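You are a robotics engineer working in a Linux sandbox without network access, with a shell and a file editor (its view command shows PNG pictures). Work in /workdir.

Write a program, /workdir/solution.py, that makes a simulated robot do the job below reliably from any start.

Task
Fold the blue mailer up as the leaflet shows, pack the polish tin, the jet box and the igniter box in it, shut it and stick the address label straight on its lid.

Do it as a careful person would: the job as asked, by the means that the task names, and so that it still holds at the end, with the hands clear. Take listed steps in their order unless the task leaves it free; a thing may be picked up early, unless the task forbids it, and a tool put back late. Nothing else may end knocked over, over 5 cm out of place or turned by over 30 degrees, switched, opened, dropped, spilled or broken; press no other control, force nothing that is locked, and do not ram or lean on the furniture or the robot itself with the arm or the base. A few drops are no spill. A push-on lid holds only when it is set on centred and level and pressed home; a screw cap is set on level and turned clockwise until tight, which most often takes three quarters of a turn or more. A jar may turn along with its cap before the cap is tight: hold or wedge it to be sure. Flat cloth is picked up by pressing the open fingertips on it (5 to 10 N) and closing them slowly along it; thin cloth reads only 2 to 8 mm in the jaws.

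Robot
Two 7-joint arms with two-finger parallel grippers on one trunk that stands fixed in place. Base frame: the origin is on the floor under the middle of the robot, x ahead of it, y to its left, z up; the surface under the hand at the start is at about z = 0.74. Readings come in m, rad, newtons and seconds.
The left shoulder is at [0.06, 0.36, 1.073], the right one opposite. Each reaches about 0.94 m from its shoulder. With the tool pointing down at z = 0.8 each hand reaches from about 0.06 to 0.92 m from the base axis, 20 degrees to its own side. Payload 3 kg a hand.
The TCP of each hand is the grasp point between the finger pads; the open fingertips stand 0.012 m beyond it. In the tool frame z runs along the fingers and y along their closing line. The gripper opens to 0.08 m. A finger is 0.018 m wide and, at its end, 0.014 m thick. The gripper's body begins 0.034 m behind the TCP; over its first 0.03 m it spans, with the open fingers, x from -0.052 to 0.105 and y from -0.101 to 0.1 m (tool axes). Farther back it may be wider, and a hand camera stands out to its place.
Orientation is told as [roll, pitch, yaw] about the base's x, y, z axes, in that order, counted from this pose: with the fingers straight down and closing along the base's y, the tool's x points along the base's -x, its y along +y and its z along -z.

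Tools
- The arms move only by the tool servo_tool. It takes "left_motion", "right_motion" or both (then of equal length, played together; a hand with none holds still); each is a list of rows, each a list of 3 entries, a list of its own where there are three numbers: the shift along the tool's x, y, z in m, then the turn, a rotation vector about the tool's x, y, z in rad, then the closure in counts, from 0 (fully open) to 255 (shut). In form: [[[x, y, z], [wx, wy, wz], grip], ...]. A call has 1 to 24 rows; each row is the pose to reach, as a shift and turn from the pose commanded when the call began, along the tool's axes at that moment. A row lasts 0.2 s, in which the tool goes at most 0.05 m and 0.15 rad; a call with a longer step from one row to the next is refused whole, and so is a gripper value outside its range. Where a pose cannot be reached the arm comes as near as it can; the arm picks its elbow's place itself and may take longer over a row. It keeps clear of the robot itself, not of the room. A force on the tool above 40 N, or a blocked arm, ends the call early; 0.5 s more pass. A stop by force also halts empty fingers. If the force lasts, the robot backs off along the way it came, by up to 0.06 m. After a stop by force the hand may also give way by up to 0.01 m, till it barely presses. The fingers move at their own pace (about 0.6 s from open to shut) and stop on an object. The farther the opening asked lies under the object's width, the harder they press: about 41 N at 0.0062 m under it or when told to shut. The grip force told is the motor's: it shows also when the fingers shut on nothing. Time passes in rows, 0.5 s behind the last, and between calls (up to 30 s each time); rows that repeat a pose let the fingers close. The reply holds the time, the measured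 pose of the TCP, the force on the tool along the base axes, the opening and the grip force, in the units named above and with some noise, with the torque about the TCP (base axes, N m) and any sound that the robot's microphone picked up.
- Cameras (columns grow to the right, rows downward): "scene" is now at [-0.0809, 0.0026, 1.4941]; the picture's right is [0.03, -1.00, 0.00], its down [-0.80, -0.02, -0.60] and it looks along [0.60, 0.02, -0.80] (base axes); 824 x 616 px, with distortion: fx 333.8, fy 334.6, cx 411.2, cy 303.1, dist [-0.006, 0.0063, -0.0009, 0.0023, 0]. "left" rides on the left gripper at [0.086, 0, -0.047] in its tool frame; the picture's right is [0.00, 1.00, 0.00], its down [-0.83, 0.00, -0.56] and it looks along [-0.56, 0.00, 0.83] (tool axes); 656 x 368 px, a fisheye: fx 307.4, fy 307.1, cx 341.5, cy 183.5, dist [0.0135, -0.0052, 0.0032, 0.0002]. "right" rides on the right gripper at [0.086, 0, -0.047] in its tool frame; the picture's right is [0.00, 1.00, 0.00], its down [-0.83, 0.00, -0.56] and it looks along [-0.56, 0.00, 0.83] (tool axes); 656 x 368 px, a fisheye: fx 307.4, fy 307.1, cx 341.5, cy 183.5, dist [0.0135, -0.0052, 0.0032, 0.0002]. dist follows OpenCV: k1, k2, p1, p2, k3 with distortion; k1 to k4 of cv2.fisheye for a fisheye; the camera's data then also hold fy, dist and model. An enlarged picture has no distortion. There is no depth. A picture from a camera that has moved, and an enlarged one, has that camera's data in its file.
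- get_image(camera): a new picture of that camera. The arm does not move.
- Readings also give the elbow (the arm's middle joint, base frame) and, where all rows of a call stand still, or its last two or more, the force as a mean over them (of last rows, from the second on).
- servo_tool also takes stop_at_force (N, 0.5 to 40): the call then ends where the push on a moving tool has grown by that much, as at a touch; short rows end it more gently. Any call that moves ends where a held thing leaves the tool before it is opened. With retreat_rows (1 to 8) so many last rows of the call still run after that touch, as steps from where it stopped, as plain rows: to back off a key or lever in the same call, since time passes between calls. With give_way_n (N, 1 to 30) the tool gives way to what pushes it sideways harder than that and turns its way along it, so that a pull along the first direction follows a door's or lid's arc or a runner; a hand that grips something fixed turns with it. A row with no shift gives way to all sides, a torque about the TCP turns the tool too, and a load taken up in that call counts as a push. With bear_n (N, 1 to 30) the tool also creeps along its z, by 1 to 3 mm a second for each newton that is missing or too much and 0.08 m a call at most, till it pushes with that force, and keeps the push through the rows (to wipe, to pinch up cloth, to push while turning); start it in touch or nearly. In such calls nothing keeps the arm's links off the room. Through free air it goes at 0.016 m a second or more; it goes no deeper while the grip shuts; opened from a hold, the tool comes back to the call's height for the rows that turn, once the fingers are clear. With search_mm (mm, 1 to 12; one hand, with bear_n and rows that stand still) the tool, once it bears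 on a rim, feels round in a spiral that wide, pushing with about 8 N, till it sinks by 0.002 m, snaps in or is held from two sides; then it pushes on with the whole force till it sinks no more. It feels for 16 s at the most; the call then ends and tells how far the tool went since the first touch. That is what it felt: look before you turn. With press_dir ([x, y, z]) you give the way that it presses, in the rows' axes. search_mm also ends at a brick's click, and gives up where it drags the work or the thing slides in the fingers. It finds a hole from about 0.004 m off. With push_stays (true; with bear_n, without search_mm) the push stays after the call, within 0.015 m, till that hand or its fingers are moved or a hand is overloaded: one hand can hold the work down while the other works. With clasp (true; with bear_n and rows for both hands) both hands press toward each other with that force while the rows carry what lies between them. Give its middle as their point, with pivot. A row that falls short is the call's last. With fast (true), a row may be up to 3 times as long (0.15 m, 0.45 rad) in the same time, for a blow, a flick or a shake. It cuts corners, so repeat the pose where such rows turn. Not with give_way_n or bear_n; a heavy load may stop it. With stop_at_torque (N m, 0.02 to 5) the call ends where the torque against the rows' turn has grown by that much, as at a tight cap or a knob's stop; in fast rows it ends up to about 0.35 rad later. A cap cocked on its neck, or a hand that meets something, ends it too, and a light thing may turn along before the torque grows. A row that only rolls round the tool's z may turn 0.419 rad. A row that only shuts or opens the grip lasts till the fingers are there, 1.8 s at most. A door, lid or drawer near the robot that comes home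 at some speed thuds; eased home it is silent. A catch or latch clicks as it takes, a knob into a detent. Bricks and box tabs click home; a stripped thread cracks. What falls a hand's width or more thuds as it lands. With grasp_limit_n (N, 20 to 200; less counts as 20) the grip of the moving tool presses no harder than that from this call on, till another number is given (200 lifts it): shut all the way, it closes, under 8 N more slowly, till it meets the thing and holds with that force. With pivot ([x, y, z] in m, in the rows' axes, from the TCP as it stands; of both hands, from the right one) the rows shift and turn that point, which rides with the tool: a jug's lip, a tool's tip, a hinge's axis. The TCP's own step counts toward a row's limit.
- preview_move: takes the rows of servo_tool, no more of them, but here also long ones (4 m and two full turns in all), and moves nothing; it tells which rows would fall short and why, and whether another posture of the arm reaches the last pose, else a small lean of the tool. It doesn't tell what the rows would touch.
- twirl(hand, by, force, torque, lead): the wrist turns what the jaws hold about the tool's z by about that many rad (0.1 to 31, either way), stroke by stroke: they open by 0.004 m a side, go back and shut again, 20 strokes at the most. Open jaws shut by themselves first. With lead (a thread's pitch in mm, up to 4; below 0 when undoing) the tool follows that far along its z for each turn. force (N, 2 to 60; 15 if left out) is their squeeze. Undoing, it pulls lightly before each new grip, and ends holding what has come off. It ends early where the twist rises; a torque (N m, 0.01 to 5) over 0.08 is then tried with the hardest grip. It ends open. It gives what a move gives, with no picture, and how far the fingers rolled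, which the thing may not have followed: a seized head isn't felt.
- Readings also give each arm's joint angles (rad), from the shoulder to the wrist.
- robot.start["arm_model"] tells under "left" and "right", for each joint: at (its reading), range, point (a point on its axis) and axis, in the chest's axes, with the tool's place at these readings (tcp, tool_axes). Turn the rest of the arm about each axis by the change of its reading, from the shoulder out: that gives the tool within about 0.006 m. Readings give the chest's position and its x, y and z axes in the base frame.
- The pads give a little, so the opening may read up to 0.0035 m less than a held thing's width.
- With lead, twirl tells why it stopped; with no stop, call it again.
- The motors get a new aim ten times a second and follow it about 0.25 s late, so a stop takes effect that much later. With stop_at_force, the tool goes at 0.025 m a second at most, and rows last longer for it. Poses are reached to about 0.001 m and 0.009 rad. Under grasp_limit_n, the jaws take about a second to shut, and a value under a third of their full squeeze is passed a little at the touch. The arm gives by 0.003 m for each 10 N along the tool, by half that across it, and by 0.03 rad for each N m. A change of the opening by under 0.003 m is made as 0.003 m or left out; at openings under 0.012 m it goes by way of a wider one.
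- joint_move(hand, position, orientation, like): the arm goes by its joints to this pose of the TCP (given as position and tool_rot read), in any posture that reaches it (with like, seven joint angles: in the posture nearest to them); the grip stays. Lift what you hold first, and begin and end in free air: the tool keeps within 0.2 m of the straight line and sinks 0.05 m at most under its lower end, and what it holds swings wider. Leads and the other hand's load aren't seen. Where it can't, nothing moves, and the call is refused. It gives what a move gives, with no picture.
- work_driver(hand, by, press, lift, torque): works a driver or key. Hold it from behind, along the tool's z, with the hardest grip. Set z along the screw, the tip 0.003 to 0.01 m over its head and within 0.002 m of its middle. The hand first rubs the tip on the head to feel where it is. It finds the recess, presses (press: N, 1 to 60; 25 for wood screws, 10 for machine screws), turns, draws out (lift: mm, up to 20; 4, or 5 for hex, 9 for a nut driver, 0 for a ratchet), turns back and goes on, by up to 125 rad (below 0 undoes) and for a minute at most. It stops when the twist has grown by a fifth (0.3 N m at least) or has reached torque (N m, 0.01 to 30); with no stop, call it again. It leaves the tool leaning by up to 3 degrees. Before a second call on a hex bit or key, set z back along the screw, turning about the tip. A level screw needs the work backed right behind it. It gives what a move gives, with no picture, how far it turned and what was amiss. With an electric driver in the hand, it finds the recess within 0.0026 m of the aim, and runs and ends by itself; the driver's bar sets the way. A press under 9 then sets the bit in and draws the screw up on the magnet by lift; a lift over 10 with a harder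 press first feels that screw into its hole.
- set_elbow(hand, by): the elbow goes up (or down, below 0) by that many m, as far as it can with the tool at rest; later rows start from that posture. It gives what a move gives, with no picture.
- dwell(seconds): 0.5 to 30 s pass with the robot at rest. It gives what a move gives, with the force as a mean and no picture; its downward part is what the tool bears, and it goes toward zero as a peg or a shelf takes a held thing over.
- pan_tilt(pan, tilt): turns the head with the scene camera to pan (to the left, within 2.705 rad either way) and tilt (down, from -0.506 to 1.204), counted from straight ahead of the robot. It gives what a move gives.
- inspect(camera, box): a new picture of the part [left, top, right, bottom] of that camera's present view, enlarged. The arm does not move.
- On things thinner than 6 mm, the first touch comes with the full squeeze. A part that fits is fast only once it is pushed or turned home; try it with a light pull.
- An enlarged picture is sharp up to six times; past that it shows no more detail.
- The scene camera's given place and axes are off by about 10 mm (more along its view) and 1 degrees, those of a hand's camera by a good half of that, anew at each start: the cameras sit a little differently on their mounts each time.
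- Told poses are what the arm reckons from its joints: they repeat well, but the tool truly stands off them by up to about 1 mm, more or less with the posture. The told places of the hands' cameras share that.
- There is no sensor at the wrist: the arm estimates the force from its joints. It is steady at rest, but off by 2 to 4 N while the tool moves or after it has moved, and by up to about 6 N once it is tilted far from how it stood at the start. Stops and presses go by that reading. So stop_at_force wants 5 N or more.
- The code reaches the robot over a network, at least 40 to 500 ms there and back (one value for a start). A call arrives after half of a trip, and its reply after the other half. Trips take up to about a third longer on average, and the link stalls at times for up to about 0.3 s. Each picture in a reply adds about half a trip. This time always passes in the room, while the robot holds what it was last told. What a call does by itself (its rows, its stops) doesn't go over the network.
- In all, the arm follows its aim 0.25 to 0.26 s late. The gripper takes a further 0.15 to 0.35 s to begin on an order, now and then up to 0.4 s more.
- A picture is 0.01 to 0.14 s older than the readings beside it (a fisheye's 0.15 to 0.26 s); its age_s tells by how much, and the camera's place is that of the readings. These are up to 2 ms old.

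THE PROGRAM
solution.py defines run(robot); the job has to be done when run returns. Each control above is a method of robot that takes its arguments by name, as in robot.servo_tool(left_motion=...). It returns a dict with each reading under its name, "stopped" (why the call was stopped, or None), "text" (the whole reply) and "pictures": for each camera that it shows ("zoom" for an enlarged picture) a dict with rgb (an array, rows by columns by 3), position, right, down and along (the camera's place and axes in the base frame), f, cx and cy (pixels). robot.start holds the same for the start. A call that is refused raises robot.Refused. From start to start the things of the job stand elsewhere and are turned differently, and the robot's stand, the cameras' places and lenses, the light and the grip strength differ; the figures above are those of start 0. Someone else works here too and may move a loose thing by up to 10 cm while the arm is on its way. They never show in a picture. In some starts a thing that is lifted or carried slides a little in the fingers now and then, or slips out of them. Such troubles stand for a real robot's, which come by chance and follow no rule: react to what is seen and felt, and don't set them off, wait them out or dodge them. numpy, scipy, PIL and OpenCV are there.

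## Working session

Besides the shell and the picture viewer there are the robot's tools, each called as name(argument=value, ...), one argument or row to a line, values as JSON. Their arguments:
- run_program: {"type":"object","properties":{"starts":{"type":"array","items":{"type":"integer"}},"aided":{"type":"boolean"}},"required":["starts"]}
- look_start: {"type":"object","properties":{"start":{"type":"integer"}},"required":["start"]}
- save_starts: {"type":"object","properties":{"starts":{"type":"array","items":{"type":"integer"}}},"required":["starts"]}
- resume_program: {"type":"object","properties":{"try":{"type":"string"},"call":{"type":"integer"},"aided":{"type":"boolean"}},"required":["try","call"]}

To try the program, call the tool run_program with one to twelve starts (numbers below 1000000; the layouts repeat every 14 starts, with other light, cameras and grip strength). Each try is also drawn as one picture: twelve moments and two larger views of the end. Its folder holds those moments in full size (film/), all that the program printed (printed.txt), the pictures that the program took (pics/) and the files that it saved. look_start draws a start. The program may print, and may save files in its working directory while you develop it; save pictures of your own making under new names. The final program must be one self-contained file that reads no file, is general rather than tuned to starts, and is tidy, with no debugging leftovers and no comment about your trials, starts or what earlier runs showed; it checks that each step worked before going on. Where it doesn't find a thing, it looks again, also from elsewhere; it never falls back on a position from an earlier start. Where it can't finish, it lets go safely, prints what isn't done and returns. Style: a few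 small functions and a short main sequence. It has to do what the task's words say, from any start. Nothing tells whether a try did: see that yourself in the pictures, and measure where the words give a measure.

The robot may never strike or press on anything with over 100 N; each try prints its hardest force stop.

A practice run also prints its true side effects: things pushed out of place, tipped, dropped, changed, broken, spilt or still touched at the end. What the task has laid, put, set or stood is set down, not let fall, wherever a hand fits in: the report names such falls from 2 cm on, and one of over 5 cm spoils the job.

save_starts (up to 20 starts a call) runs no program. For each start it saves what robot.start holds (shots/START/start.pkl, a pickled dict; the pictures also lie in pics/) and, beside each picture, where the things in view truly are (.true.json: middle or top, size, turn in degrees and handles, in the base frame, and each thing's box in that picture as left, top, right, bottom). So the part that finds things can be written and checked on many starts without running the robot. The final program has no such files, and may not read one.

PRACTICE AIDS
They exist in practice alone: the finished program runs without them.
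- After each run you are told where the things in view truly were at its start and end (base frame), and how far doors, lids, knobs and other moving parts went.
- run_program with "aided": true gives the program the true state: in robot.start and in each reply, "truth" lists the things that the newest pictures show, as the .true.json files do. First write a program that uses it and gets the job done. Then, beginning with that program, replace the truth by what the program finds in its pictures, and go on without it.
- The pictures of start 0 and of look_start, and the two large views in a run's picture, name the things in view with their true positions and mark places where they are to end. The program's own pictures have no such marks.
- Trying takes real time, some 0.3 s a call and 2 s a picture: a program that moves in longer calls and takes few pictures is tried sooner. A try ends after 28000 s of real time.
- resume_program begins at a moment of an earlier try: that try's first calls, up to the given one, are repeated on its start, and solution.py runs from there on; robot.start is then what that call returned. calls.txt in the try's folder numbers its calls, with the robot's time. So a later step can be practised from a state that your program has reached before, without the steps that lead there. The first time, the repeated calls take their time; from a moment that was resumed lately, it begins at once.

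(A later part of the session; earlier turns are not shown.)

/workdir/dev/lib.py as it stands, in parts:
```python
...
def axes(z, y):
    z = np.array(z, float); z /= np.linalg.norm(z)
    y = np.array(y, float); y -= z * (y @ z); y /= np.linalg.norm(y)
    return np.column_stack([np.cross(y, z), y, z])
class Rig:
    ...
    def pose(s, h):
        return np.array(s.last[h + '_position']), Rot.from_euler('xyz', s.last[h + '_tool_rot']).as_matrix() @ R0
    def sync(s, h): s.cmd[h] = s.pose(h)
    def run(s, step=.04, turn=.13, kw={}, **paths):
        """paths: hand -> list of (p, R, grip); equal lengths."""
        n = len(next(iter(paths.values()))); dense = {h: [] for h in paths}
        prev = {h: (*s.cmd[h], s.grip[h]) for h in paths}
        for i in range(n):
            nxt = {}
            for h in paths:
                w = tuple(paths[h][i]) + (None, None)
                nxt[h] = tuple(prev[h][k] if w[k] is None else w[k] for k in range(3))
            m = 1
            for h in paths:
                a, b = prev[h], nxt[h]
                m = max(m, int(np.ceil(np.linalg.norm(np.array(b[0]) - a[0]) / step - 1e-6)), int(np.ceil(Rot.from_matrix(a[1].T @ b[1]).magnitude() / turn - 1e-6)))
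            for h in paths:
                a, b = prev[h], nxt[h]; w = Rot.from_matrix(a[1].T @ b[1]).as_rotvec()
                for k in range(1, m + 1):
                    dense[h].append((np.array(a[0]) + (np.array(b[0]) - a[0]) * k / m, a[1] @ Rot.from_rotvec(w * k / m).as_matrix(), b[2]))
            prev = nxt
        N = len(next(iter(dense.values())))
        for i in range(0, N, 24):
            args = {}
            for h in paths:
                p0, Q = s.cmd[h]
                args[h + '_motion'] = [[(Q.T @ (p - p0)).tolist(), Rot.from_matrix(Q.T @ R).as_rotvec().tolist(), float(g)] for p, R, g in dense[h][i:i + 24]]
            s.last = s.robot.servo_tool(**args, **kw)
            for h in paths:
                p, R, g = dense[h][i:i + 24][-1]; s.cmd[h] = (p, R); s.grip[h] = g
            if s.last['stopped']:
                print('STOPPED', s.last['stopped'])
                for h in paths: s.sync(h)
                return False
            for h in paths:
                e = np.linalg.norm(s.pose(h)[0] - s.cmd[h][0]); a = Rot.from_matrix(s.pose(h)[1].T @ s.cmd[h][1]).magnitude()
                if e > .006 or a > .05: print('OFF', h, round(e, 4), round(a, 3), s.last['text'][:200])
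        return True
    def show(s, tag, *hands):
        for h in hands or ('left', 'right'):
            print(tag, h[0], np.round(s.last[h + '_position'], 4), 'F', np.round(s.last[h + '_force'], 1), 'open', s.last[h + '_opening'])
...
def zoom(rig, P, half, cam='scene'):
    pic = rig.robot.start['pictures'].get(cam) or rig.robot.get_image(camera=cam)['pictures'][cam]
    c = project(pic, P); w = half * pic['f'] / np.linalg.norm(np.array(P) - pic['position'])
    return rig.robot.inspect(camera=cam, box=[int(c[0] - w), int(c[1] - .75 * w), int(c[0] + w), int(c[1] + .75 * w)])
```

View /workdir/a.png

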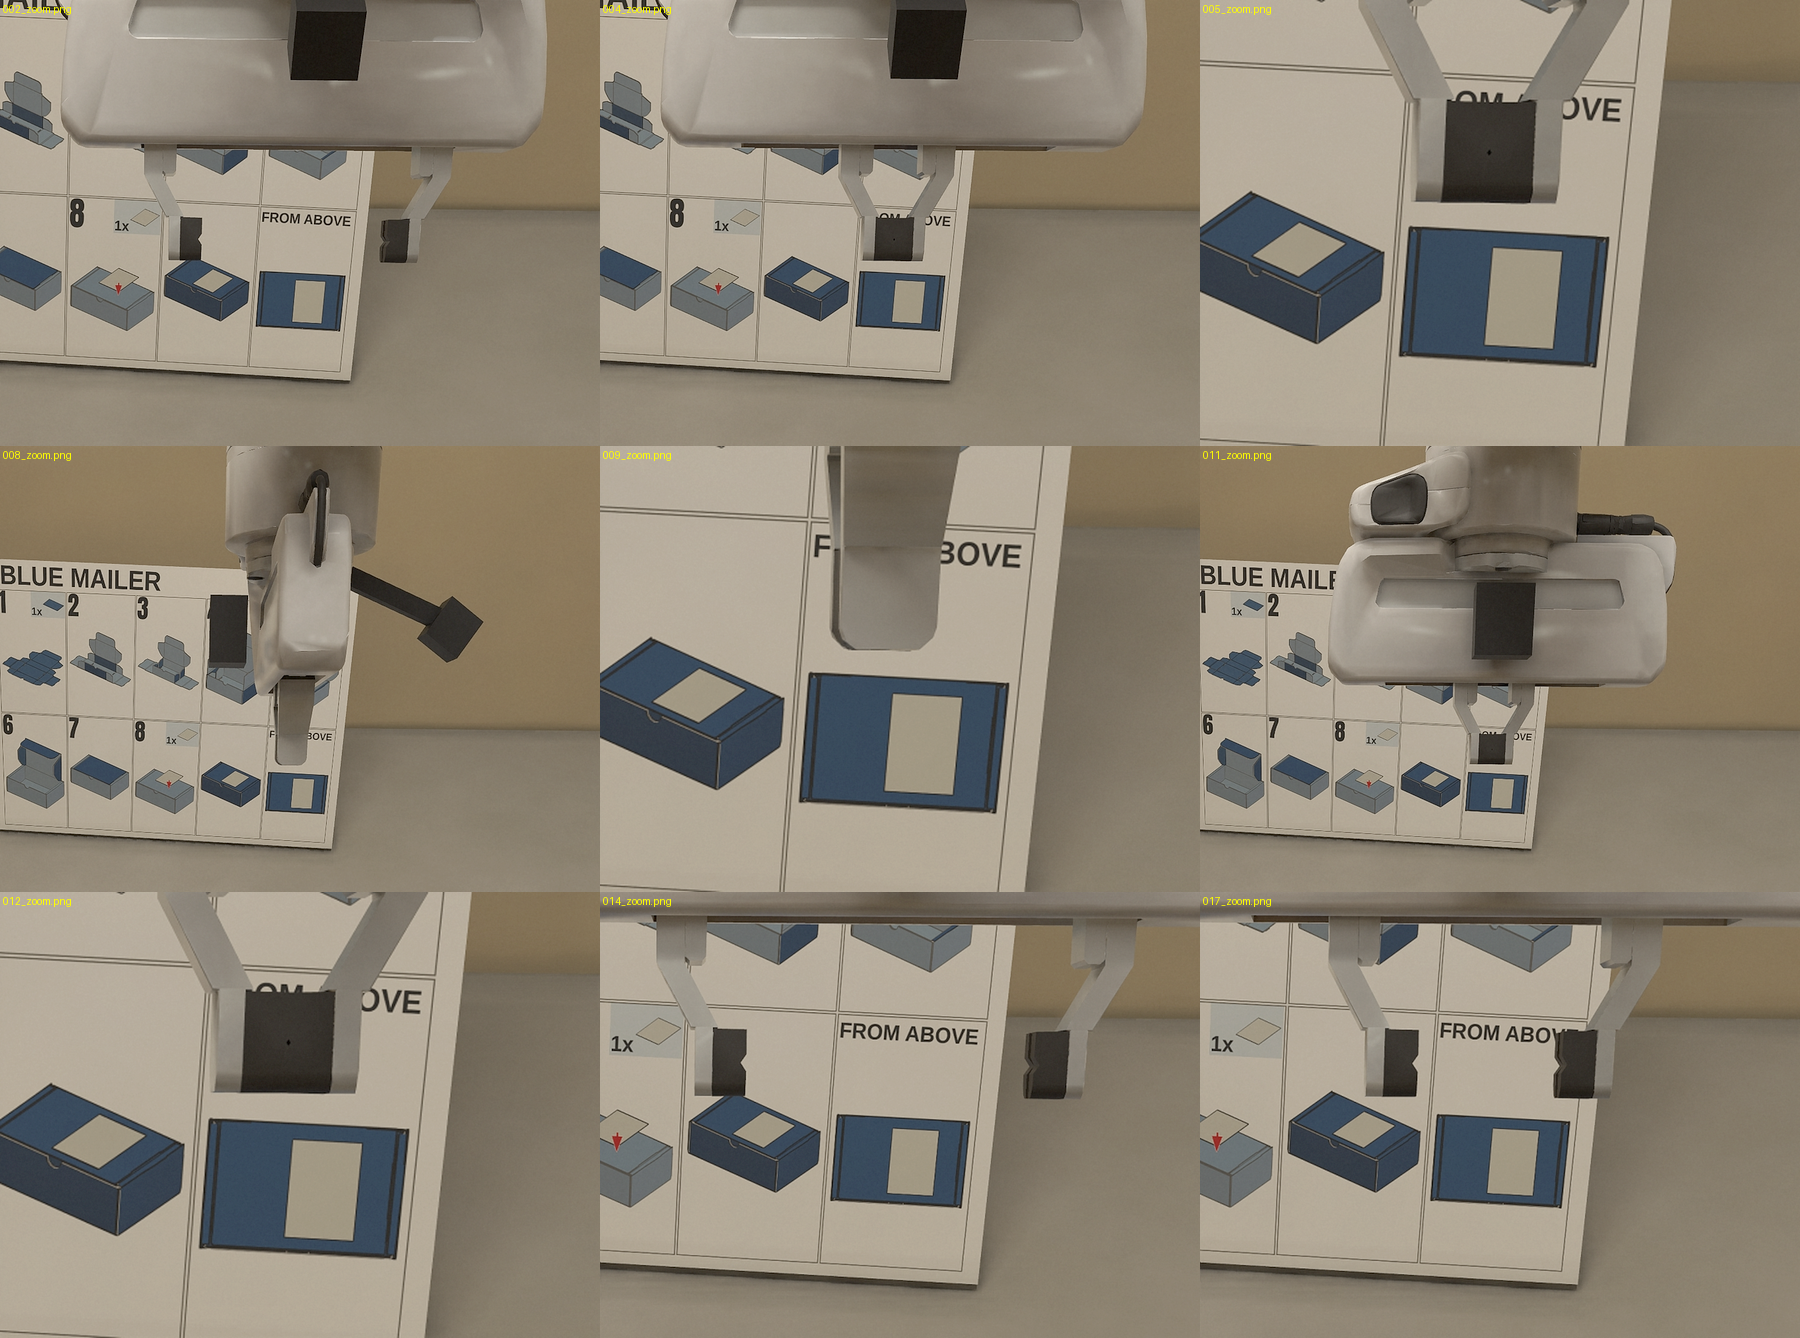

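```bash
cd /workdir; cat > dev/aid.py <<'E'
class Frame:
    def __init__(s, c, a):
        s.c = np.array([c[0], c[1], .74]); s.a = a; s.Q = Rot.from_euler('z', a).as_matrix()
    def p(s, u, v, h): return s.c + s.Q @ (np.array([u, v, h]) / 1000)
    def inv(s, p): return np.round(s.Q.T @ (np.array(p) - s.c) * 1000, 1)
    def R(s, z, y): return s.Q @ axes(z, y)
    def tip(s, uvh, R, off=(0, 0, 12), grip=None):
        return (s.p(*uvh) - R @ np.array(off) / 1000, R, grip)
def truth_frame(tr):
    m = [t for t in tr if t['name'] == 'blue mailer'][0]
    return Frame(m['centre'], np.radians(m['yaw'] + 90))
def report(tag, r):
    tr = r.get('truth') or []
    out = []
    for t in tr:
        if 'moves' in t: out.append('%s=%.0f' % (''.join(w[0] for w in t['name'].split()[2:]).upper() if len(t['name'].split()) > 3 else 'lid', t['now']))
        elif t['name'] == 'blue mailer': out.insert(0, '%s yaw %.0f tilt %.0f' % (t['centre'], t['yaw'] + 90, t['tilt']))
    print(tag, ' '.join(out))
def peek(g, M, tag, uvh=(0, 0, 30), half=.25):
    r = zoom(g, M.p(*uvh), half); report(tag, r); return r
def sind(a): return np.sin(np.radians(a))
def cosd(a): return np.cos(np.radians(a))
E
cat > dev/e2.py <<'E'
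def run(robot):
    g = Rig(robot); M = truth_frame(robot.start['truth'])
    RL = M.R([0, -sind(35), -cosd(35)], [-1, 0, 0])
    RR = M.R([sind(3), 0, -cosd(3)], [1, 0, 0])
    RR = M.R([sind(4), sind(10), -cosd(10)], [1, 0, 0])
    print(RL.round(2), RR.round(2))
    g.run(left=[M.tip((20, 120, 200), RL, grip=255)], right=[M.tip((-135, -60, 200), RR, (0, -40, 12), 0)])
    g.run(left=[M.tip((20, 80, 15), RL)], right=[M.tip((-132, -60, 12), RR, (0, -40, 12), 0)])
    g.show('above')
    g.run(left=[M.tip((20, 80, -3), RL)], kw=dict(stop_at_force=10)); g.show('press', 'left')
    g.run(right=[M.tip((-132, -60, -5), RR, (0, -40, 12))], kw=dict(stop_at_force=6)); g.show('table', 'right')
    print(M.inv(g.pose('right')[0] + RR @ [0, -.04, .012]), M.inv(g.pose('left')[0] + RL @ [0, 0, .012]))
    print(g.last['text'])
    peek(g, M, 'a')
    for h in ('left','right'): robot.get_image(camera=h)
E
./mk dev/aid.py dev/e2.py
```

```text
(no output)
```

run_program(
  starts=[0],
  aided=true,
)

```text
start 0: the program ran to its end; ended at 8 s after 7 calls; force stops 0; side effects: kit box is still touched; picture: runs/004_start0/film.png
truly, at the start (base frame, m): blue mailer middle [0.424, 0.026, 0.741], turned -85.0 degrees; polish tin middle [0.383, 0.353, 0.757], turned -48.0 degrees; blue mailer inside top [0.428, 0.027, 0.743], turned -85.0 degrees; jet box middle [0.42, 0.427, 0.757], turned 4.0 degrees; igniter box middle [0.484, 0.385, 0.757], turned -91.0 degrees; address label middle [0.516, -0.352, 0.815], turned -70.0 degrees; spares board middle [0.492, 0.386, 0.744], turned -87.0 degrees; blue mailer back wall middle [0.517, 0.034, 0.741], turned to -0.0 degrees (shut 90.0, open 0.0); blue mailer right back ear middle [0.526, -0.088,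 0.741], turned to 0.0 degrees (shut 90.0, open 0.0); blue mailer right outer wall middle [0.435, -0.103, 0.741], turned to 0.0 degrees (shut 90.0, open 0.0); blue mailer right wall top middle [0.438, -0.138, 0.741], turned to 0.0 degrees (shut 90.0, open 0.0); blue mailer right lid wing middle [0.618, -0.069, 0.741], turned to 0.0 degrees (shut 90.0, open 0.0); blue mailer lid middle [0.608, 0.041, 0.741], turned to -0.0 degrees (shut 90.0, open 0.0); blue mailer right inner wall middle [0.44, -0.172, 0.741], turned to 0.0 degrees (shut 90.0, open 0.0); blue mailer front wall middle [0.332, 0.019, 0.741], turned to 0.0 degrees (shut 90.0, open 0.0); blue mailer right front ear middle [0.343, -0.103, 0.741], turned to -0.0 degrees (shut 90.0, open 0.0)
truly, at the end (base frame, m): blue mailer middle [0.425, 0.026, 0.741], turned -85.0 degrees; polish tin middle [0.383, 0.353, 0.757], turned -48.0 degrees; blue mailer inside top [0.429, 0.027, 0.743], turned -85.0 degrees; jet box middle [0.42, 0.427, 0.757], turned 4.0 degrees; igniter box middle [0.484, 0.385, 0.757], turned -91.0 degrees; address label middle [0.516, -0.352, 0.815], turned -70.0 degrees; blue mailer left outer wall middle [0.414, 0.156, 0.742], turned to 0.0 degrees (shut 90.0, open 0.0); blue mailer right front ear middle [0.343, -0.103, 0.742], turned to -0.0 degrees (shut 90.0, open 0.0); blue mailer front wall middle [0.332, 0.019, 0.742], turned to 0.0 degrees (shut 90.0, open 0.0); blue mailer left wall top middle [0.411, 0.191, 0.742], turned to -0.0 degrees (shut 90.0, open 0.0); blue mailer left back ear middle [0.506, 0.156, 0.742], turned to 0.0 degrees (shut 90.0, open 0.0); blue mailer left inner wall middle [0.409, 0.225, 0.742], turned to -0.0 degrees (shut 90.0, open 0.0); blue mailer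 right outer wall middle [0.435, -0.103, 0.742], turned to 0.0 degrees (shut 90.0, open 0.0); blue mailer back wall middle [0.517, 0.034, 0.741], turned to 0.0 degrees (shut 90.0, open 0.0); blue mailer left front ear middle [0.323, 0.141, 0.742], turned to 0.0 degrees (shut 90.0, open 0.0); blue mailer right wall top middle [0.438, -0.138, 0.742], turned to -0.0 degrees (shut 90.0, open 0.0)
truly, parts that move: blue mailer back wall turns from 90 (shut) to 0 (open) degrees: -0 at the start, -0 to -0 on the way, 0 at the end; blue mailer right back ear turns from 90 (shut) to 0 (open) degrees: 0 at the start, 0 to 0 on the way, 0 at the end; blue mailer right outer wall turns from 90 (shut) to 0 (open) degrees: 0 at the start, 0 to 0 on the way, 0 at the end; blue mailer right wall top turns from 90 (shut) to 0 (open) degrees: 0 at the start, 0 to 0 on the way, -0 at the end; blue mailer right lid wing turns from 90 (shut) to 0 (open) degrees: 0 at the start, 0 to 0 on the way, 0 at the end; blue mailer lid turns from 90 (shut) to 0 (open) degrees: -0 at the start, -0 to -0 on the way, -0 at the end; blue mailer right inner wall turns from 90 (shut) to 0 (open) degrees: 0 at the start, 0 to 0 on the way, 0 at the end; blue mailer front wall turns from 90 (shut) to 0 (open) degrees: 0 at the start, 0 to 0 on the way, 0 at the end
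[[ 0.07 -1.    0.05]
 [-0.82 -0.09 -0.57]
 [ 0.57  0.   -0.82]] [[-0.09  0.99  0.05]
 [ 0.98  0.07  0.18]
 [ 0.17  0.07 -0.98]]
above l [0.4364 0.1139 0.7645] F [ 0.1 -2.9  0.3] open 0.0
above r [ 0.3361 -0.044   0.7664] F [-0.1  0.2  1.1] open 0.08
STOPPED stopped in row 1 (left hand): the force on the tool changed by as much as was asked; the commanded pose now lies on the row's line, as far along as the tool got
press l [0.4363 0.1151 0.7583] F [-0.4 -1.7  0.1] open 0.0
STOPPED stopped in row 1 (right hand): the force on the tool changed by as much as was asked; the commanded pose now lies on the row's line, as far along as the tool got
table r [ 0.3364 -0.0443  0.7574] F [ 1.3 -0.1  0.4] open 0.08
[-132.5  -59.8    2.9] [20.  80.7  8.7]
t: 7.5
left_position: [0.4363, 0.115, 0.7585]
left_tool_rot: [0.004, 0.611, 1.658]
left_force: [-0.6, -2.2, -1.2]
left_moment: [0.01, -0.01, -0.09]
left_opening: 0.0
left_grip_force: 31.5
left_joint angles: [0.188, 0.468, 0.332, 2.433, 1.759, 0.374, 0.408]
left_elbow: [0.2629, 0.2939, 1.32]
right_position: [0.3364, -0.0443, 0.7574]
right_tool_rot: [0.07, 0.173, -1.483]
right_force: [1.3, -0.1, 0.4]
right_moment: [0.14, -0.06, 0.13]
right_opening: 0.08
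right_grip_force: 0.0
right_joint angles: [0.592, 0.442, 0.342, 2.651, 0.625, -0.127, 1.751]
right_elbow: [0.2151, -0.2229, 1.3249]
right joints allow a turn about the tool's z of: [0.873, -6.283]
chest position: [-0.0002, -0.0001, 1.0731]
chest axes: [[1.0, 0.0, 0.0002], [0.0, 1.0, 0.0001], [-0.0002, -0.0001, 1.0]]
head pan, tilt: [0.031, 0.927]
stopped in row 1 (right hand): the force on the tool changed by as much as was asked; the commanded pose now lies on the row's line, as far along as the tool got
a [0.425, 0.026, 0.741] yaw 5 tilt 0 LOW=0 RFE=-0 FW=0 LWT=-0 LBE=0 LIW=-0 ROW=0 BW=0 LFE=0 RWT=-0
```

```bash
cd /workdir; cat > dev/e2.py <<'E'
def run(robot):
    g = Rig(robot); M = truth_frame(robot.start['truth'])
    RL = M.R([0, -sind(30), -cosd(30)], [-1, 0, 0])
    RR = M.R([sind(4), 0, -cosd(4)], [-1, 0, 0]); off = (0, 40, 12)
    g.run(left=[M.tip((0, 120, 200), RL, grip=255)], right=[M.tip((-135, -60, 200), RR, off, 0)])
    g.run(left=[M.tip((0, 80, 15), RL)], right=[M.tip((-132, -40, 12), RR, off, 0)])
    g.run(left=[M.tip((0, 80, 4.5), RL)], right=[M.tip((-132, -40, 3), RR, off, 0)]); g.show('press', 'left')
    g.run(right=[M.tip((-132, -40, -5), RR, off)], kw=dict(stop_at_force=6)); g.show('table', 'right')
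    t = M.inv(g.pose('right')[0] + RR @ np.array(off) / 1000); print(t)
    h = t[2]
    for u in (-126, -124.5, -123.5, -122.5):
        g.run(right=[M.tip((u, -40, h), RR, off)] * 2); g.show(u, 'right')
    for a in (10, 20, 40):
        g.run(right=[M.tip((-61.5 - 61 * cosd(b), -40, h + 61 * sind(b) - b / 10), RR, off) for b in (a - 8, a - 4, a)]); g.show(a, 'right')
        peek(g, M, a, (-90, -40, 20), .15)
E
./mk dev/aid.py dev/e2.py; cat > pr <<'E'
#!/bin/bash
d=$(ls -d runs/* | tail -1); [ -n "$1" ] && d=$(ls -d runs/$1*); cat $d/printed.txt | cut -c1-260
E
chmod +x pr
```

```text
(no output)
```

run_program(
  starts=[0],
  aided=true,
)

```text
start 0: the program ran to its end; ended at 15 s after 14 calls; force stops 1, the hardest at 40 N; side effects: none; picture: runs/005_start0/film.png
truly, at the start (base frame, m): blue mailer middle [0.424, 0.026, 0.741], turned -85.0 degrees; polish tin middle [0.383, 0.353, 0.757], turned -48.0 degrees; blue mailer inside top [0.428, 0.027, 0.743], turned -85.0 degrees; jet box middle [0.42, 0.427, 0.757], turned 4.0 degrees; igniter box middle [0.484, 0.385, 0.757], turned -91.0 degrees; address label middle [0.516, -0.352, 0.815], turned -70.0 degrees; spares board middle [0.492, 0.386, 0.744], turned -87.0 degrees; blue mailer back wall middle [0.517, 0.034, 0.741], turned to -0.0 degrees (shut 90.0, open 0.0); blue mailer right back ear middle [0.526, -0.088, 0.741], turned to 0.0 degrees (shut 90.0, open 0.0); blue mailer right outer wall middle [0.435, -0.103, 0.741], turned to 0.0 degrees (shut 90.0, open 0.0); blue mailer right wall top middle [0.438, -0.138, 0.741], turned to 0.0 degrees (shut 90.0, open 0.0); blue mailer right lid wing middle [0.618, -0.069, 0.741], turned to 0.0 degrees (shut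 90.0, open 0.0); blue mailer lid middle [0.608, 0.041, 0.741], turned to -0.0 degrees (shut 90.0, open 0.0); blue mailer right inner wall middle [0.44, -0.172, 0.741], turned to 0.0 degrees (shut 90.0, open 0.0); blue mailer front wall middle [0.332, 0.019, 0.741], turned to 0.0 degrees (shut 90.0, open 0.0); blue mailer right front ear middle [0.343, -0.103, 0.741], turned to -0.0 degrees (shut 90.0, open 0.0)
truly, at the end (base frame, m): blue mailer middle [0.427, 0.027, 0.742], turned -85.0 degrees; polish tin middle [0.383, 0.353, 0.757], turned -48.0 degrees; blue mailer inside top [0.431, 0.027, 0.743], turned -85.0 degrees; jet box middle [0.42, 0.427, 0.757], turned 4.0 degrees; igniter box middle [0.484, 0.385, 0.757], turned -91.0 degrees; address label middle [0.516, -0.352, 0.815], turned -70.0 degrees; blue mailer left outer wall middle [0.416, 0.156, 0.742], turned to 0.1 degrees (shut 90.0, open 0.0); blue mailer front wall middle [0.334, 0.019, 0.742], turned to 0.0 degrees (shut 90.0, open 0.0); blue mailer left wall top middle [0.413, 0.191, 0.742], turned to -0.0 degrees (shut 90.0, open 0.0); blue mailer left front ear middle [0.325, 0.141, 0.742], turned to 0.0 degrees (shut 90.0, open 0.0); blue mailer right front ear middle [0.345, -0.103, 0.742], turned to 0.0 degrees (shut 90.0, open 0.0); blue mailer left back ear middle [0.508, 0.156, 0.742], turned to 0.0 degrees (shut 90.0, open 0.0); blue mailer left inner wall middle [0.41, 0.225, 0.742], turned to -0.0 degrees (shut 90.0, open 0.0); blue mailer right outer wall middle [0.438, -0.103, 0.742], turned to 0.0 degrees (shut 90.0, open 0.0); blue mailer back wall middle [0.519, 0.034, 0.741], turned to -0.0 degrees (shut 90.0, open 0.0); blue mailer right wall top middle [0.44, -0.138, 0.742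], turned to 0.0 degrees (shut 90.0, open 0.0)
truly, parts that move: blue mailer back wall turns from 90 (shut) to 0 (open) degrees: -0 at the start, -0 to -0 on the way, -0 at the end; blue mailer right back ear turns from 90 (shut) to 0 (open) degrees: 0 at the start, 0 to 0 on the way, 0 at the end; blue mailer right outer wall turns from 90 (shut) to 0 (open) degrees: 0 at the start, 0 to 0 on the way, 0 at the end; blue mailer right wall top turns from 90 (shut) to 0 (open) degrees: 0 at the start, 0 to 0 on the way, 0 at the end; blue mailer right lid wing turns from 90 (shut) to 0 (open) degrees: 0 at the start, 0 to 0 on the way, 0 at the end; blue mailer lid turns from 90 (shut) to 0 (open) degrees: -0 at the start, -0 to -0 on the way, -0 at the end; blue mailer right inner wall turns from 90 (shut) to 0 (open) degrees: 0 at the start, 0 to 0 on the way, 0 at the end; blue mailer front wall turns from 90 (shut) to 0 (open) degrees: 0 at the start, 0 to 0 on the way, 0 at the end
STOPPED stopped in row 1 (left hand): the force on the tool passed its limit at 40 N (the readings are from after the stop); the commanded pose is now the measured one
press l [0.416  0.112  0.7583] F [ 0.6 -1.2 -0.1] open 0.0097
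STOPPED stopped in row 1 (right hand): the force on the tool changed by as much as was asked; the commanded pose now lies on the row's line, as far along as the tool got
table r [ 0.3349 -0.0226  0.756 ] F [0.6 0.3 0.7] open 0.08
[-132.1  -40.6    1.2]
-126 r [ 0.341  -0.0206  0.7561] F [-1.3 -1.  -0.8] open 0.08
-124.5 r [ 0.342  -0.0206  0.7562] F [-1.5 -1.5 -0.2] open 0.08
-123.5 r [ 0.343  -0.0205  0.7559] F [-2.2 -1.5  0.5] open 0.08
-122.5 r [ 0.3441 -0.0205  0.7562] F [-0.9 -0.5  0.5] open 0.08
10 r [ 0.3448 -0.0209  0.7658] F [-0.1  0.3 -1.8] open 0.08
10 [0.427, 0.027, 0.742] yaw 5 tilt 0 LOW=0 FW=0 LWT=-0 RFE=0 LFE=0 LBE=0 LIW=-0 ROW=0 BW=-0 RWT=0
20 r [ 0.3485 -0.0201  0.7745] F [-1.1 -1.1 -0.7] open 0.08
20 [0.427, 0.027, 0.742] yaw 5 tilt 0 LOW=0 FW=0 LWT=-0 RFE=0 LFE=0 LBE=0 LIW=-0 ROW=0 BW=-0 RWT=0
40 r [ 0.3588 -0.019   0.7917] F [-1.4 -0.5 -0.8] open 0.08
40 [0.427, 0.027, 0.742] yaw 5 tilt 0 LOW=0 FW=0 LWT=-0 LFE=0 RFE=0 LBE=0 LIW=-0 ROW=0 BW=-0 RWT=0
```

```bash
cd /workdir; ./mont last
```

```text
runs/005_start0 3 (1800, 446)
```

View /workdir/a.png

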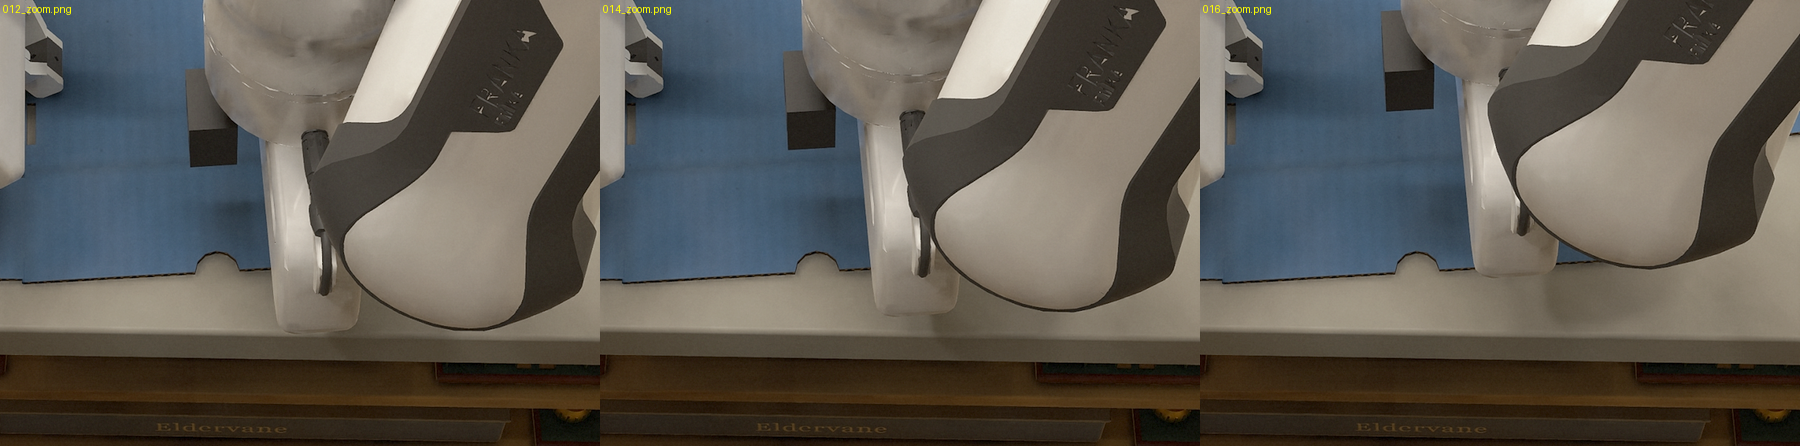

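```bash
cd /workdir; cat >> dev/aid.py <<'E'
def touch(g, h, d, force=6):
    p, R = g.cmd[h]; d = np.array(d) / 1000
    ok = g.run(kw=dict(stop_at_force=force), quiet=True, **{h: [(p + d, R)]})
    if ok: print('NO TOUCH', h)
    return not ok
def shift(g, h, d, n=1, **kw):
    p, R = g.cmd[h]
    return g.run(kw=kw, **{h: [(p + np.array(d) / 1000 * (k + 1) / n, R) for k in range(n)]})
def tipof(g, M, h, off=(0, 0, 12)):
    p, R = g.pose(h); return M.inv(p + R @ np.array(off) / 1000)
E
python3 - <<'E'
s=open('dev/lib.py').read()
s=s.replace("kw={}, **paths","kw={}, quiet=False, **paths").replace("print('STOPPED', s.last['stopped'])","if not quiet or 'as was asked' not in s.last['stopped']: print('STOPPED', s.last['stopped'][:110])")
s=s.replace("""                for h in paths: s.sync(h)
""","""                for h in paths:
                    if 'as was asked' in s.last['stopped'] and Rot.from_matrix(Q0[h].T @ s.cmd[h][1]).magnitude() < 1e-4:
                        d = s.cmd[h][0] - P0[h]
                        s.cmd[h] = (P0[h] + d * ((s.pose(h)[0] - P0[h]) @ d) / (d @ d + 1e-12), Q0[h]) if n == 1 else (s.pose(h)[0], Q0[h])
                    else: s.sync(h)
""").replace("            args = {}\n","            args = {}; P0 = {h: s.cmd[h][0] for h in paths}; Q0 = {h: s.cmd[h][1] for h in paths}\n")
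open('dev/lib.py','w').write(s)
E
cat > dev/e2.py <<'E'
def run(robot):
    g = Rig(robot); M = truth_frame(robot.start['truth'])
    RL = M.R([0, -sind(30), -cosd(30)], [-1, 0, 0])
    RR = M.R([sind(4), 0, -cosd(4)], [-1, 0, 0]); off = (0, 40, 12)
    g.run(left=[M.tip((0, 120, 200), RL, grip=255)], right=[M.tip((-135, -60, 200), RR, off, 0)])
    g.run(left=[M.tip((0, 80, 18), RL)], right=[M.tip((-132, -40, 12), RR, off, 0)])
    touch(g, 'left', (0, 0, -20)); print(tipof(g, M, 'left'))
    for i in range(3):
        shift(g, 'left', (0, 0, -1), 2); g.show('press', 'left'); print(tipof(g, M, 'left'))
    touch(g, 'right', (0, 0, -20))
    t = tipof(g, M, 'right', off); print(t)
    h = t[2]
    for u in (-126, -124.5, -123.5, -122.5, -121.5):
        g.run(right=[M.tip((u, -40, h), RR, off)] * 2); g.show(u, 'right'); print(tipof(g, M, 'right', off))
    for a in (10, 20, 40):
        g.run(right=[M.tip((-61.5 - 60 * cosd(b), -40, h + 60 * sind(b) - b / 10), RR, off) for b in (a - 8, a - 4, a)]); g.show(a, 'right')
        report(a, robot.get_image(camera='left'))
E
./mk dev/aid.py dev/e2.py
```

```text
(no output)
```

run_program(
  starts=[0],
  aided=true,
)

```text
start 0: the program ran to its end; ended at 19 s after 18 calls; force stops 0; side effects: kit box is still touched; picture: runs/006_start0/film.png
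truly, at the start (base frame, m): blue mailer middle [0.424, 0.026, 0.741], turned -85.0 degrees; polish tin middle [0.383, 0.353, 0.757], turned -48.0 degrees; blue mailer inside top [0.428, 0.027, 0.743], turned -85.0 degrees; jet box middle [0.42, 0.427, 0.757], turned 4.0 degrees; igniter box middle [0.484, 0.385, 0.757], turned -91.0 degrees; address label middle [0.516, -0.352, 0.815], turned -70.0 degrees; spares board middle [0.492, 0.386, 0.744], turned -87.0 degrees; blue mailer back wall middle [0.517, 0.034, 0.741], turned to -0.0 degrees (shut 90.0, open 0.0); blue mailer right back ear middle [0.526, -0.088, 0.741], turned to 0.0 degrees (shut 90.0, open 0.0); blue mailer right outer wall middle [0.435, -0.103, 0.741], turned to 0.0 degrees (shut 90.0, open 0.0); blue mailer right wall top middle [0.438, -0.138, 0.741], turned to 0.0 degrees (shut 90.0, open 0.0); blue mailer right lid wing middle [0.618, -0.069, 0.741], turned to 0.0 degrees (shut 90.0, open 0.0); blue mailer lid middle [0.608, 0.041, 0.741], turned to -0.0 degrees (shut 90.0, open 0.0); blue mailer right inner wall middle [0.44, -0.172, 0.741], turned to 0.0 degrees (shut 90.0, open 0.0); blue mailer front wall middle [0.332, 0.019, 0.741], turned to 0.0 degrees (shut 90.0, open 0.0); blue mailer right front ear middle [0.343, -0.103, 0.741], turned to -0.0 degrees (shut 90.0, open 0.0)
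truly, at the end (base frame, m): blue mailer middle [0.427, 0.027, 0.741], turned -85.0 degrees; polish tin middle [0.383, 0.353, 0.757], turned -48.0 degrees; blue mailer inside top [0.431, 0.027, 0.743], turned -85.0 degrees; jet box middle [0.42, 0.427, 0.757], turned 4.0 degrees; igniter box middle [0.484, 0.385, 0.757], turned -91.0 degrees; address label middle [0.516, -0.352, 0.815], turned -70.0 degrees; blue mailer left outer wall middle [0.416, 0.157, 0.742], turned to 0.0 degrees (shut 90.0, open 0.0); blue mailer front wall middle [0.334, 0.019, 0.742], turned to 0.2 degrees (shut 90.0, open 0.0); blue mailer left wall top middle [0.412, 0.191, 0.742], turned to -0.0 degrees (shut 90.0, open 0.0); blue mailer right front ear middle [0.346, -0.103, 0.742], turned to 0.0 degrees (shut 90.0, open 0.0); blue mailer left front ear middle [0.325, 0.141, 0.742], turned to 0.0 degrees (shut 90.0, open 0.0); blue mailer left back ear middle [0.508, 0.157, 0.742], turned to 0.0 degrees (shut 90.0, open 0.0); blue mailer left inner wall middle [0.41, 0.225, 0.742], turned to -0.0 degrees (shut 90.0, open 0.0); blue mailer right outer wall middle [0.438, -0.102, 0.742], turned to 0.0 degrees (shut 90.0, open 0.0); blue mailer back wall middle [0.52, 0.035, 0.741], turned to -0.0 degrees (shut 90.0, open 0.0); blue mailer right wall top middle [0.441, -0.137, 0.742], turned to -0.0 degrees (shut 90.0, open 0.0)
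truly, parts that move: blue mailer back wall turns from 90 (shut) to 0 (open) degrees: -0 at the start, -0 to -0 on the way, -0 at the end; blue mailer right back ear turns from 90 (shut) to 0 (open) degrees: 0 at the start, 0 to 0 on the way, 0 at the end; blue mailer right outer wall turns from 90 (shut) to 0 (open) degrees: 0 at the start, 0 to 0 on the way, 0 at the end; blue mailer right wall top turns from 90 (shut) to 0 (open) degrees: 0 at the start, 0 to 0 on the way, -0 at the end; blue mailer right lid wing turns from 90 (shut) to 0 (open) degrees: 0 at the start, 0 to 0 on the way, 0 at the end; blue mailer lid turns from 90 (shut) to 0 (open) degrees: -0 at the start, -0 to -0 on the way, -0 at the end; blue mailer right inner wall turns from 90 (shut) to 0 (open) degrees: 0 at the start, 0 to 0 on the way, 0 at the end; blue mailer front wall turns from 90 (shut) to 0 (open) degrees: 0 at the start, 0 to 0.2 on the way, 0.2 at the end
[ 0.  80.   7.8]
press l [0.4165 0.1118 0.7582] F [-1.5 -1.4  2.5] open 0.0
[ 0.  80.1  7.8]
press l [0.4165 0.1118 0.7581] F [-2.1 -1.3  5.7] open 0.0
[ 0.  80.1  7.7]
press l [0.4165 0.1118 0.758 ] F [-2.7 -1.3  8.6] open 0.0
[ 0.  80.1  7.6]
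[-132.   -40.8    1.5]
-126 r [ 0.3408 -0.0222  0.756 ] F [-1.5  0.  -0.9] open 0.08
[-126.1  -40.7    1.2]
-124.5 r [ 0.3425 -0.0224  0.7562] F [-1.4  0.  -0.5] open 0.08
[-124.5  -41.     1.4]
-123.5 r [ 0.3434 -0.0223  0.7564] F [-2.1 -0.6 -0.1] open 0.08
[-123.6  -41.     1.6]
-122.5 r [ 0.3443 -0.0211  0.7565] F [-0.7  0.1 -0.1] open 0.08
[-122.5  -39.9    1.7]
-121.5 r [ 0.3455 -0.0213  0.7564] F [-0.5 -0.5  0. ] open 0.08
[-121.4  -40.2    1.6]
10 r [ 0.3463 -0.0213  0.7648] F [-0.1 -0.2 -1.4] open 0.08
10 [0.427, 0.027, 0.741] yaw 5 tilt 0 LOW=0 FW=0 LWT=-0 RFE=0 LFE=0 LBE=0 LIW=-0 ROW=0 BW=-0 RWT=-0
20 r [ 0.3488 -0.0214  0.774 ] F [-0.7  0.4 -0.6] open 0.08
20 [0.427, 0.027, 0.741] yaw 5 tilt 0 LOW=0 FW=0 LWT=-0 RFE=0 LFE=0 LBE=0 LIW=-0 ROW=0 BW=-0 RWT=-0
40 r [ 0.3596 -0.0201  0.7906] F [-0.3  0.6 -0.1] open 0.08
40 [0.427, 0.027, 0.741] yaw 5 tilt 0 LOW=0 FW=0 LWT=-0 RFE=0 LFE=0 LBE=0 LIW=-0 ROW=0 BW=-0 RWT=-0
```

```bash
cd /workdir; ./mont last 'pics/*left.png' 2 800 1
```

```text
runs/006_start0 3 (1600, 896)
```

View /workdir/a.png

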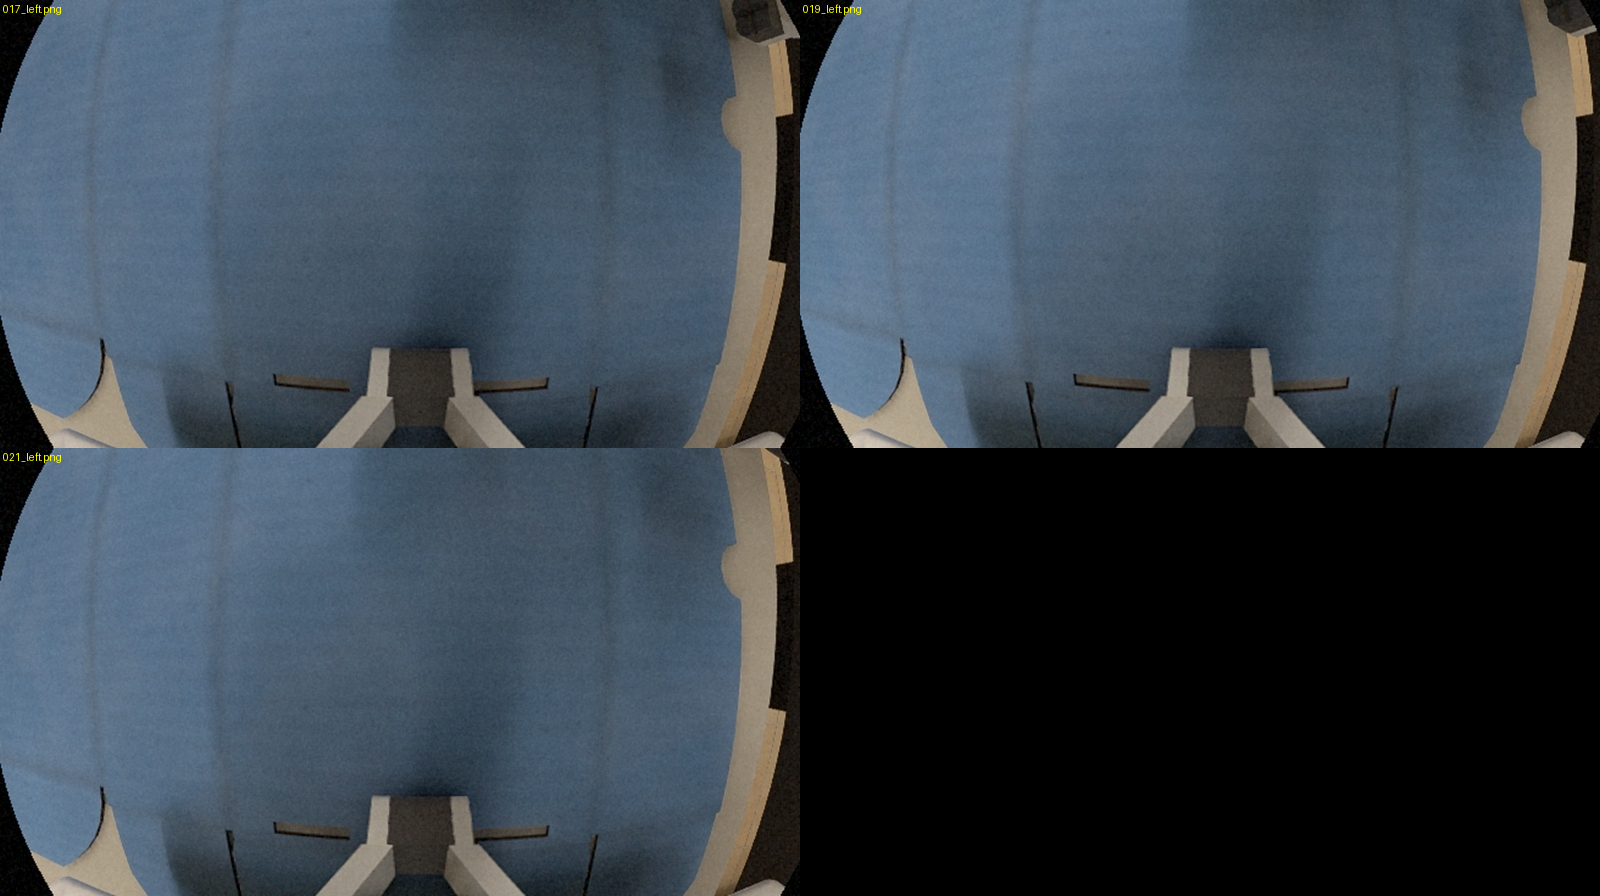

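```bash
cd /workdir; cat > dev/e2.py <<'E'
def run(robot):
    g = Rig(robot); M = truth_frame(robot.start['truth'])
    RL = M.R([0, -sind(30), -cosd(30)], [-1, 0, 0])
    RR = M.R([sind(4), 0, -cosd(4)], [-1, 0, 0]); off = (0, 40, 12)
    g.run(left=[M.tip((0, 120, 200), RL, grip=0)], right=[M.tip((-135, -60, 200), RR, off, 0)])
    g.run(left=[M.tip((0, 80, 18), RL)], right=[M.tip((-132, -40, 12), RR, off, 0)])
    touch(g, 'left', (0, 0, -20)); print(tipof(g, M, 'left'))
    shift(g, 'left', (0, 0, -6), 6); g.show('press', 'left'); print(tipof(g, M, 'left'))
    touch(g, 'right', (0, 0, -20))
    t = tipof(g, M, 'right', off); print(t)
    h = t[2]
    report(0, robot.get_image(camera='left'))
    touch(g, 'right', M.Q @ (15, 0, 0), 5); t = tipof(g, M, 'right', off); print(t);  g.show(0, 'right')
    r = -61.5 - t[0] - 1.5
    g.run(right=[M.tip((-61.5 - (r - b / 10) * cosd(b), -40, h + r * sind(b)), RR, off) for b in (0, 0, 2, 5, 10, 15, 20)]); g.show(20, 'right')
    report(20, robot.get_image(camera='left'))
E
./mk dev/aid.py dev/e2.py
```

```text
(no output)
```

run_program(
  starts=[0],
  aided=true,
)

```text
start 0: the program ran to its end; ended at 13 s after 9 calls; force stops 1, the hardest at 40 N; side effects: kit box is still touched; picture: runs/007_start0/film.png
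truly, at the start (base frame, m): blue mailer middle [0.424, 0.026, 0.741], turned -85.0 degrees; polish tin middle [0.383, 0.353, 0.757], turned -48.0 degrees; blue mailer inside top [0.428, 0.027, 0.743], turned -85.0 degrees; jet box middle [0.42, 0.427, 0.757], turned 4.0 degrees; igniter box middle [0.484, 0.385, 0.757], turned -91.0 degrees; address label middle [0.516, -0.352, 0.815], turned -70.0 degrees; spares board middle [0.492, 0.386, 0.744], turned -87.0 degrees; blue mailer back wall middle [0.517, 0.034, 0.741], turned to -0.0 degrees (shut 90.0, open 0.0); blue mailer right back ear middle [0.526, -0.088, 0.741], turned to 0.0 degrees (shut 90.0, open 0.0); blue mailer right outer wall middle [0.435, -0.103, 0.741], turned to 0.0 degrees (shut 90.0, open 0.0); blue mailer right wall top middle [0.438, -0.138, 0.741], turned to 0.0 degrees (shut 90.0, open 0.0); blue mailer right lid wing middle [0.618, -0.069, 0.741], turned to 0.0 degrees (shut 90.0, open 0.0); blue mailer lid middle [0.608, 0.041, 0.741], turned to -0.0 degrees (shut 90.0, open 0.0); blue mailer right inner wall middle [0.44, -0.172, 0.741], turned to 0.0 degrees (shut 90.0, open 0.0); blue mailer front wall middle [0.332, 0.019, 0.741], turned to 0.0 degrees (shut 90.0, open 0.0); blue mailer right front ear middle [0.343, -0.103, 0.741], turned to -0.0 degrees (shut 90.0, open 0.0)
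truly, at the end (base frame, m): blue mailer middle [0.425, 0.026, 0.741], turned -85.0 degrees; polish tin middle [0.383, 0.353, 0.757], turned -48.0 degrees; blue mailer inside top [0.429, 0.027, 0.743], turned -85.0 degrees; jet box middle [0.42, 0.427, 0.757], turned 4.0 degrees; igniter box middle [0.484, 0.385, 0.757], turned -91.0 degrees; address label middle [0.516, -0.352, 0.815], turned -70.0 degrees; blue mailer left outer wall middle [0.414, 0.156, 0.742], turned to 0.0 degrees (shut 90.0, open 0.0); blue mailer front wall middle [0.332, 0.019, 0.742], turned to 0.0 degrees (shut 90.0, open 0.0); blue mailer left wall top middle [0.412, 0.191, 0.742], turned to -0.0 degrees (shut 90.0, open 0.0); blue mailer right front ear middle [0.343, -0.103, 0.742], turned to -0.0 degrees (shut 90.0, open 0.0); blue mailer left front ear middle [0.323, 0.141, 0.742], turned to 0.0 degrees (shut 90.0, open 0.0); blue mailer left back ear middle [0.506, 0.156, 0.742], turned to 0.0 degrees (shut 90.0, open 0.0); blue mailer left inner wall middle [0.409, 0.225, 0.742], turned to -0.0 degrees (shut 90.0, open 0.0); blue mailer right outer wall middle [0.435, -0.103, 0.742], turned to 0.0 degrees (shut 90.0, open 0.0); blue mailer back wall middle [0.517, 0.034, 0.741], turned to 0.0 degrees (shut 90.0, open 0.0); blue mailer right wall top middle [0.438, -0.138, 0.742], turned to -0.0 degrees (shut 90.0, open 0.0)
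truly, parts that move: blue mailer back wall turns from 90 (shut) to 0 (open) degrees: -0 at the start, -0 to -0 on the way, 0 at the end; blue mailer right back ear turns from 90 (shut) to 0 (open) degrees: 0 at the start, 0 to 0 on the way, 0 at the end; blue mailer right outer wall turns from 90 (shut) to 0 (open) degrees: 0 at the start, 0 to 0 on the way, 0 at the end; blue mailer right wall top turns from 90 (shut) to 0 (open) degrees: 0 at the start, 0 to 0 on the way, -0 at the end; blue mailer right lid wing turns from 90 (shut) to 0 (open) degrees: 0 at the start, 0 to 0 on the way, 0 at the end; blue mailer lid turns from 90 (shut) to 0 (open) degrees: -0 at the start, -0 to -0 on the way, -0 at the end; blue mailer right inner wall turns from 90 (shut) to 0 (open) degrees: 0 at the start, 0 to 0 on the way, 0 at the end; blue mailer front wall turns from 90 (shut) to 0 (open) degrees: 0 at the start, 0 to 0 on the way, 0 at the end
STOPPED stopped in row 1 (left hand): the force on the tool passed its limit at 40 N (the readings are from after the 
[ 0.5 79.9  7.9]
press l [0.4171 0.1117 0.7579] F [-3.5 -0.9 17.2] open 0.08
[ 0.6 80.   7.5]
[-132.3  -40.7    1.1]
0 [0.425, 0.026, 0.741] yaw 5 tilt 0 FW=0 LOW=0 LWT=-0 RFE=-0 LFE=0 LBE=0 LIW=-0 BW=0 ROW=0 RWT=-0
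[-129.8  -39.8    1.6]
0 r [ 0.3371 -0.0217  0.7564] F [-0.5  0.1 -0.8] open 0.08
20 r [ 0.3447 -0.0216  0.7785] F [-1.  -0.9 -0.9] open 0.08
20 [0.425, 0.026, 0.741] yaw 5 tilt 0 LOW=0 FW=0 LWT=-0 RFE=-0 LFE=0 LBE=0 LIW=-0 ROW=0 BW=0 RWT=-0
```

```bash
cd /workdir; python3 - <<'E'
s=open('dev/aid.py').read()
s=s.replace("ok = g.run(kw=dict(stop_at_force=force), quiet=True,","ok = g.run(step=.001, kw=dict(stop_at_force=force), quiet=True,")
open('dev/aid.py','w').write(s)
E
cat > dev/e2.py <<'E'
def run(robot):
    g = Rig(robot); M = truth_frame(robot.start['truth'])
    RL = M.R([0, -sind(30), -cosd(30)], [-1, 0, 0])
    RR = M.R([sind(4), 0, -cosd(4)], [-1, 0, 0]); off = (0, 40, 12)
    g.run(left=[M.tip((0, 120, 200), RL, grip=0)], right=[M.tip((-135, -60, 200), RR, off, 0)])
    g.run(left=[M.tip((0, 80, 14), RL)], right=[M.tip((-132, -40, 8), RR, off, 0)])
    touch(g, 'left', (0, 0, -15)); print(tipof(g, M, 'left'))
    shift(g, 'left', (0, 0, -6), 6); g.show('press', 'left'); print(tipof(g, M, 'left'))
    touch(g, 'right', (0, 0, -15))
    t = tipof(g, M, 'right', off); print(t)
    h = t[2] + .2
    for u in (-126, -124, -123, -122, -121):
        g.run(step=.001, right=[M.tip((u, -40, h), RR, off)]); g.show(u, 'right'); print(tipof(g, M, 'right', off))
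    r = 59
    g.run(right=[M.tip((-61.5 - (r - b / 10) * cosd(b), -40, h + r * sind(b)), RR, off) for b in (0, 2, 5, 10, 15, 20)]); g.show(20, 'right')
    report(20, robot.get_image(camera='left'))
E
./mk dev/aid.py dev/e2.py
```

```text
(no output)
```

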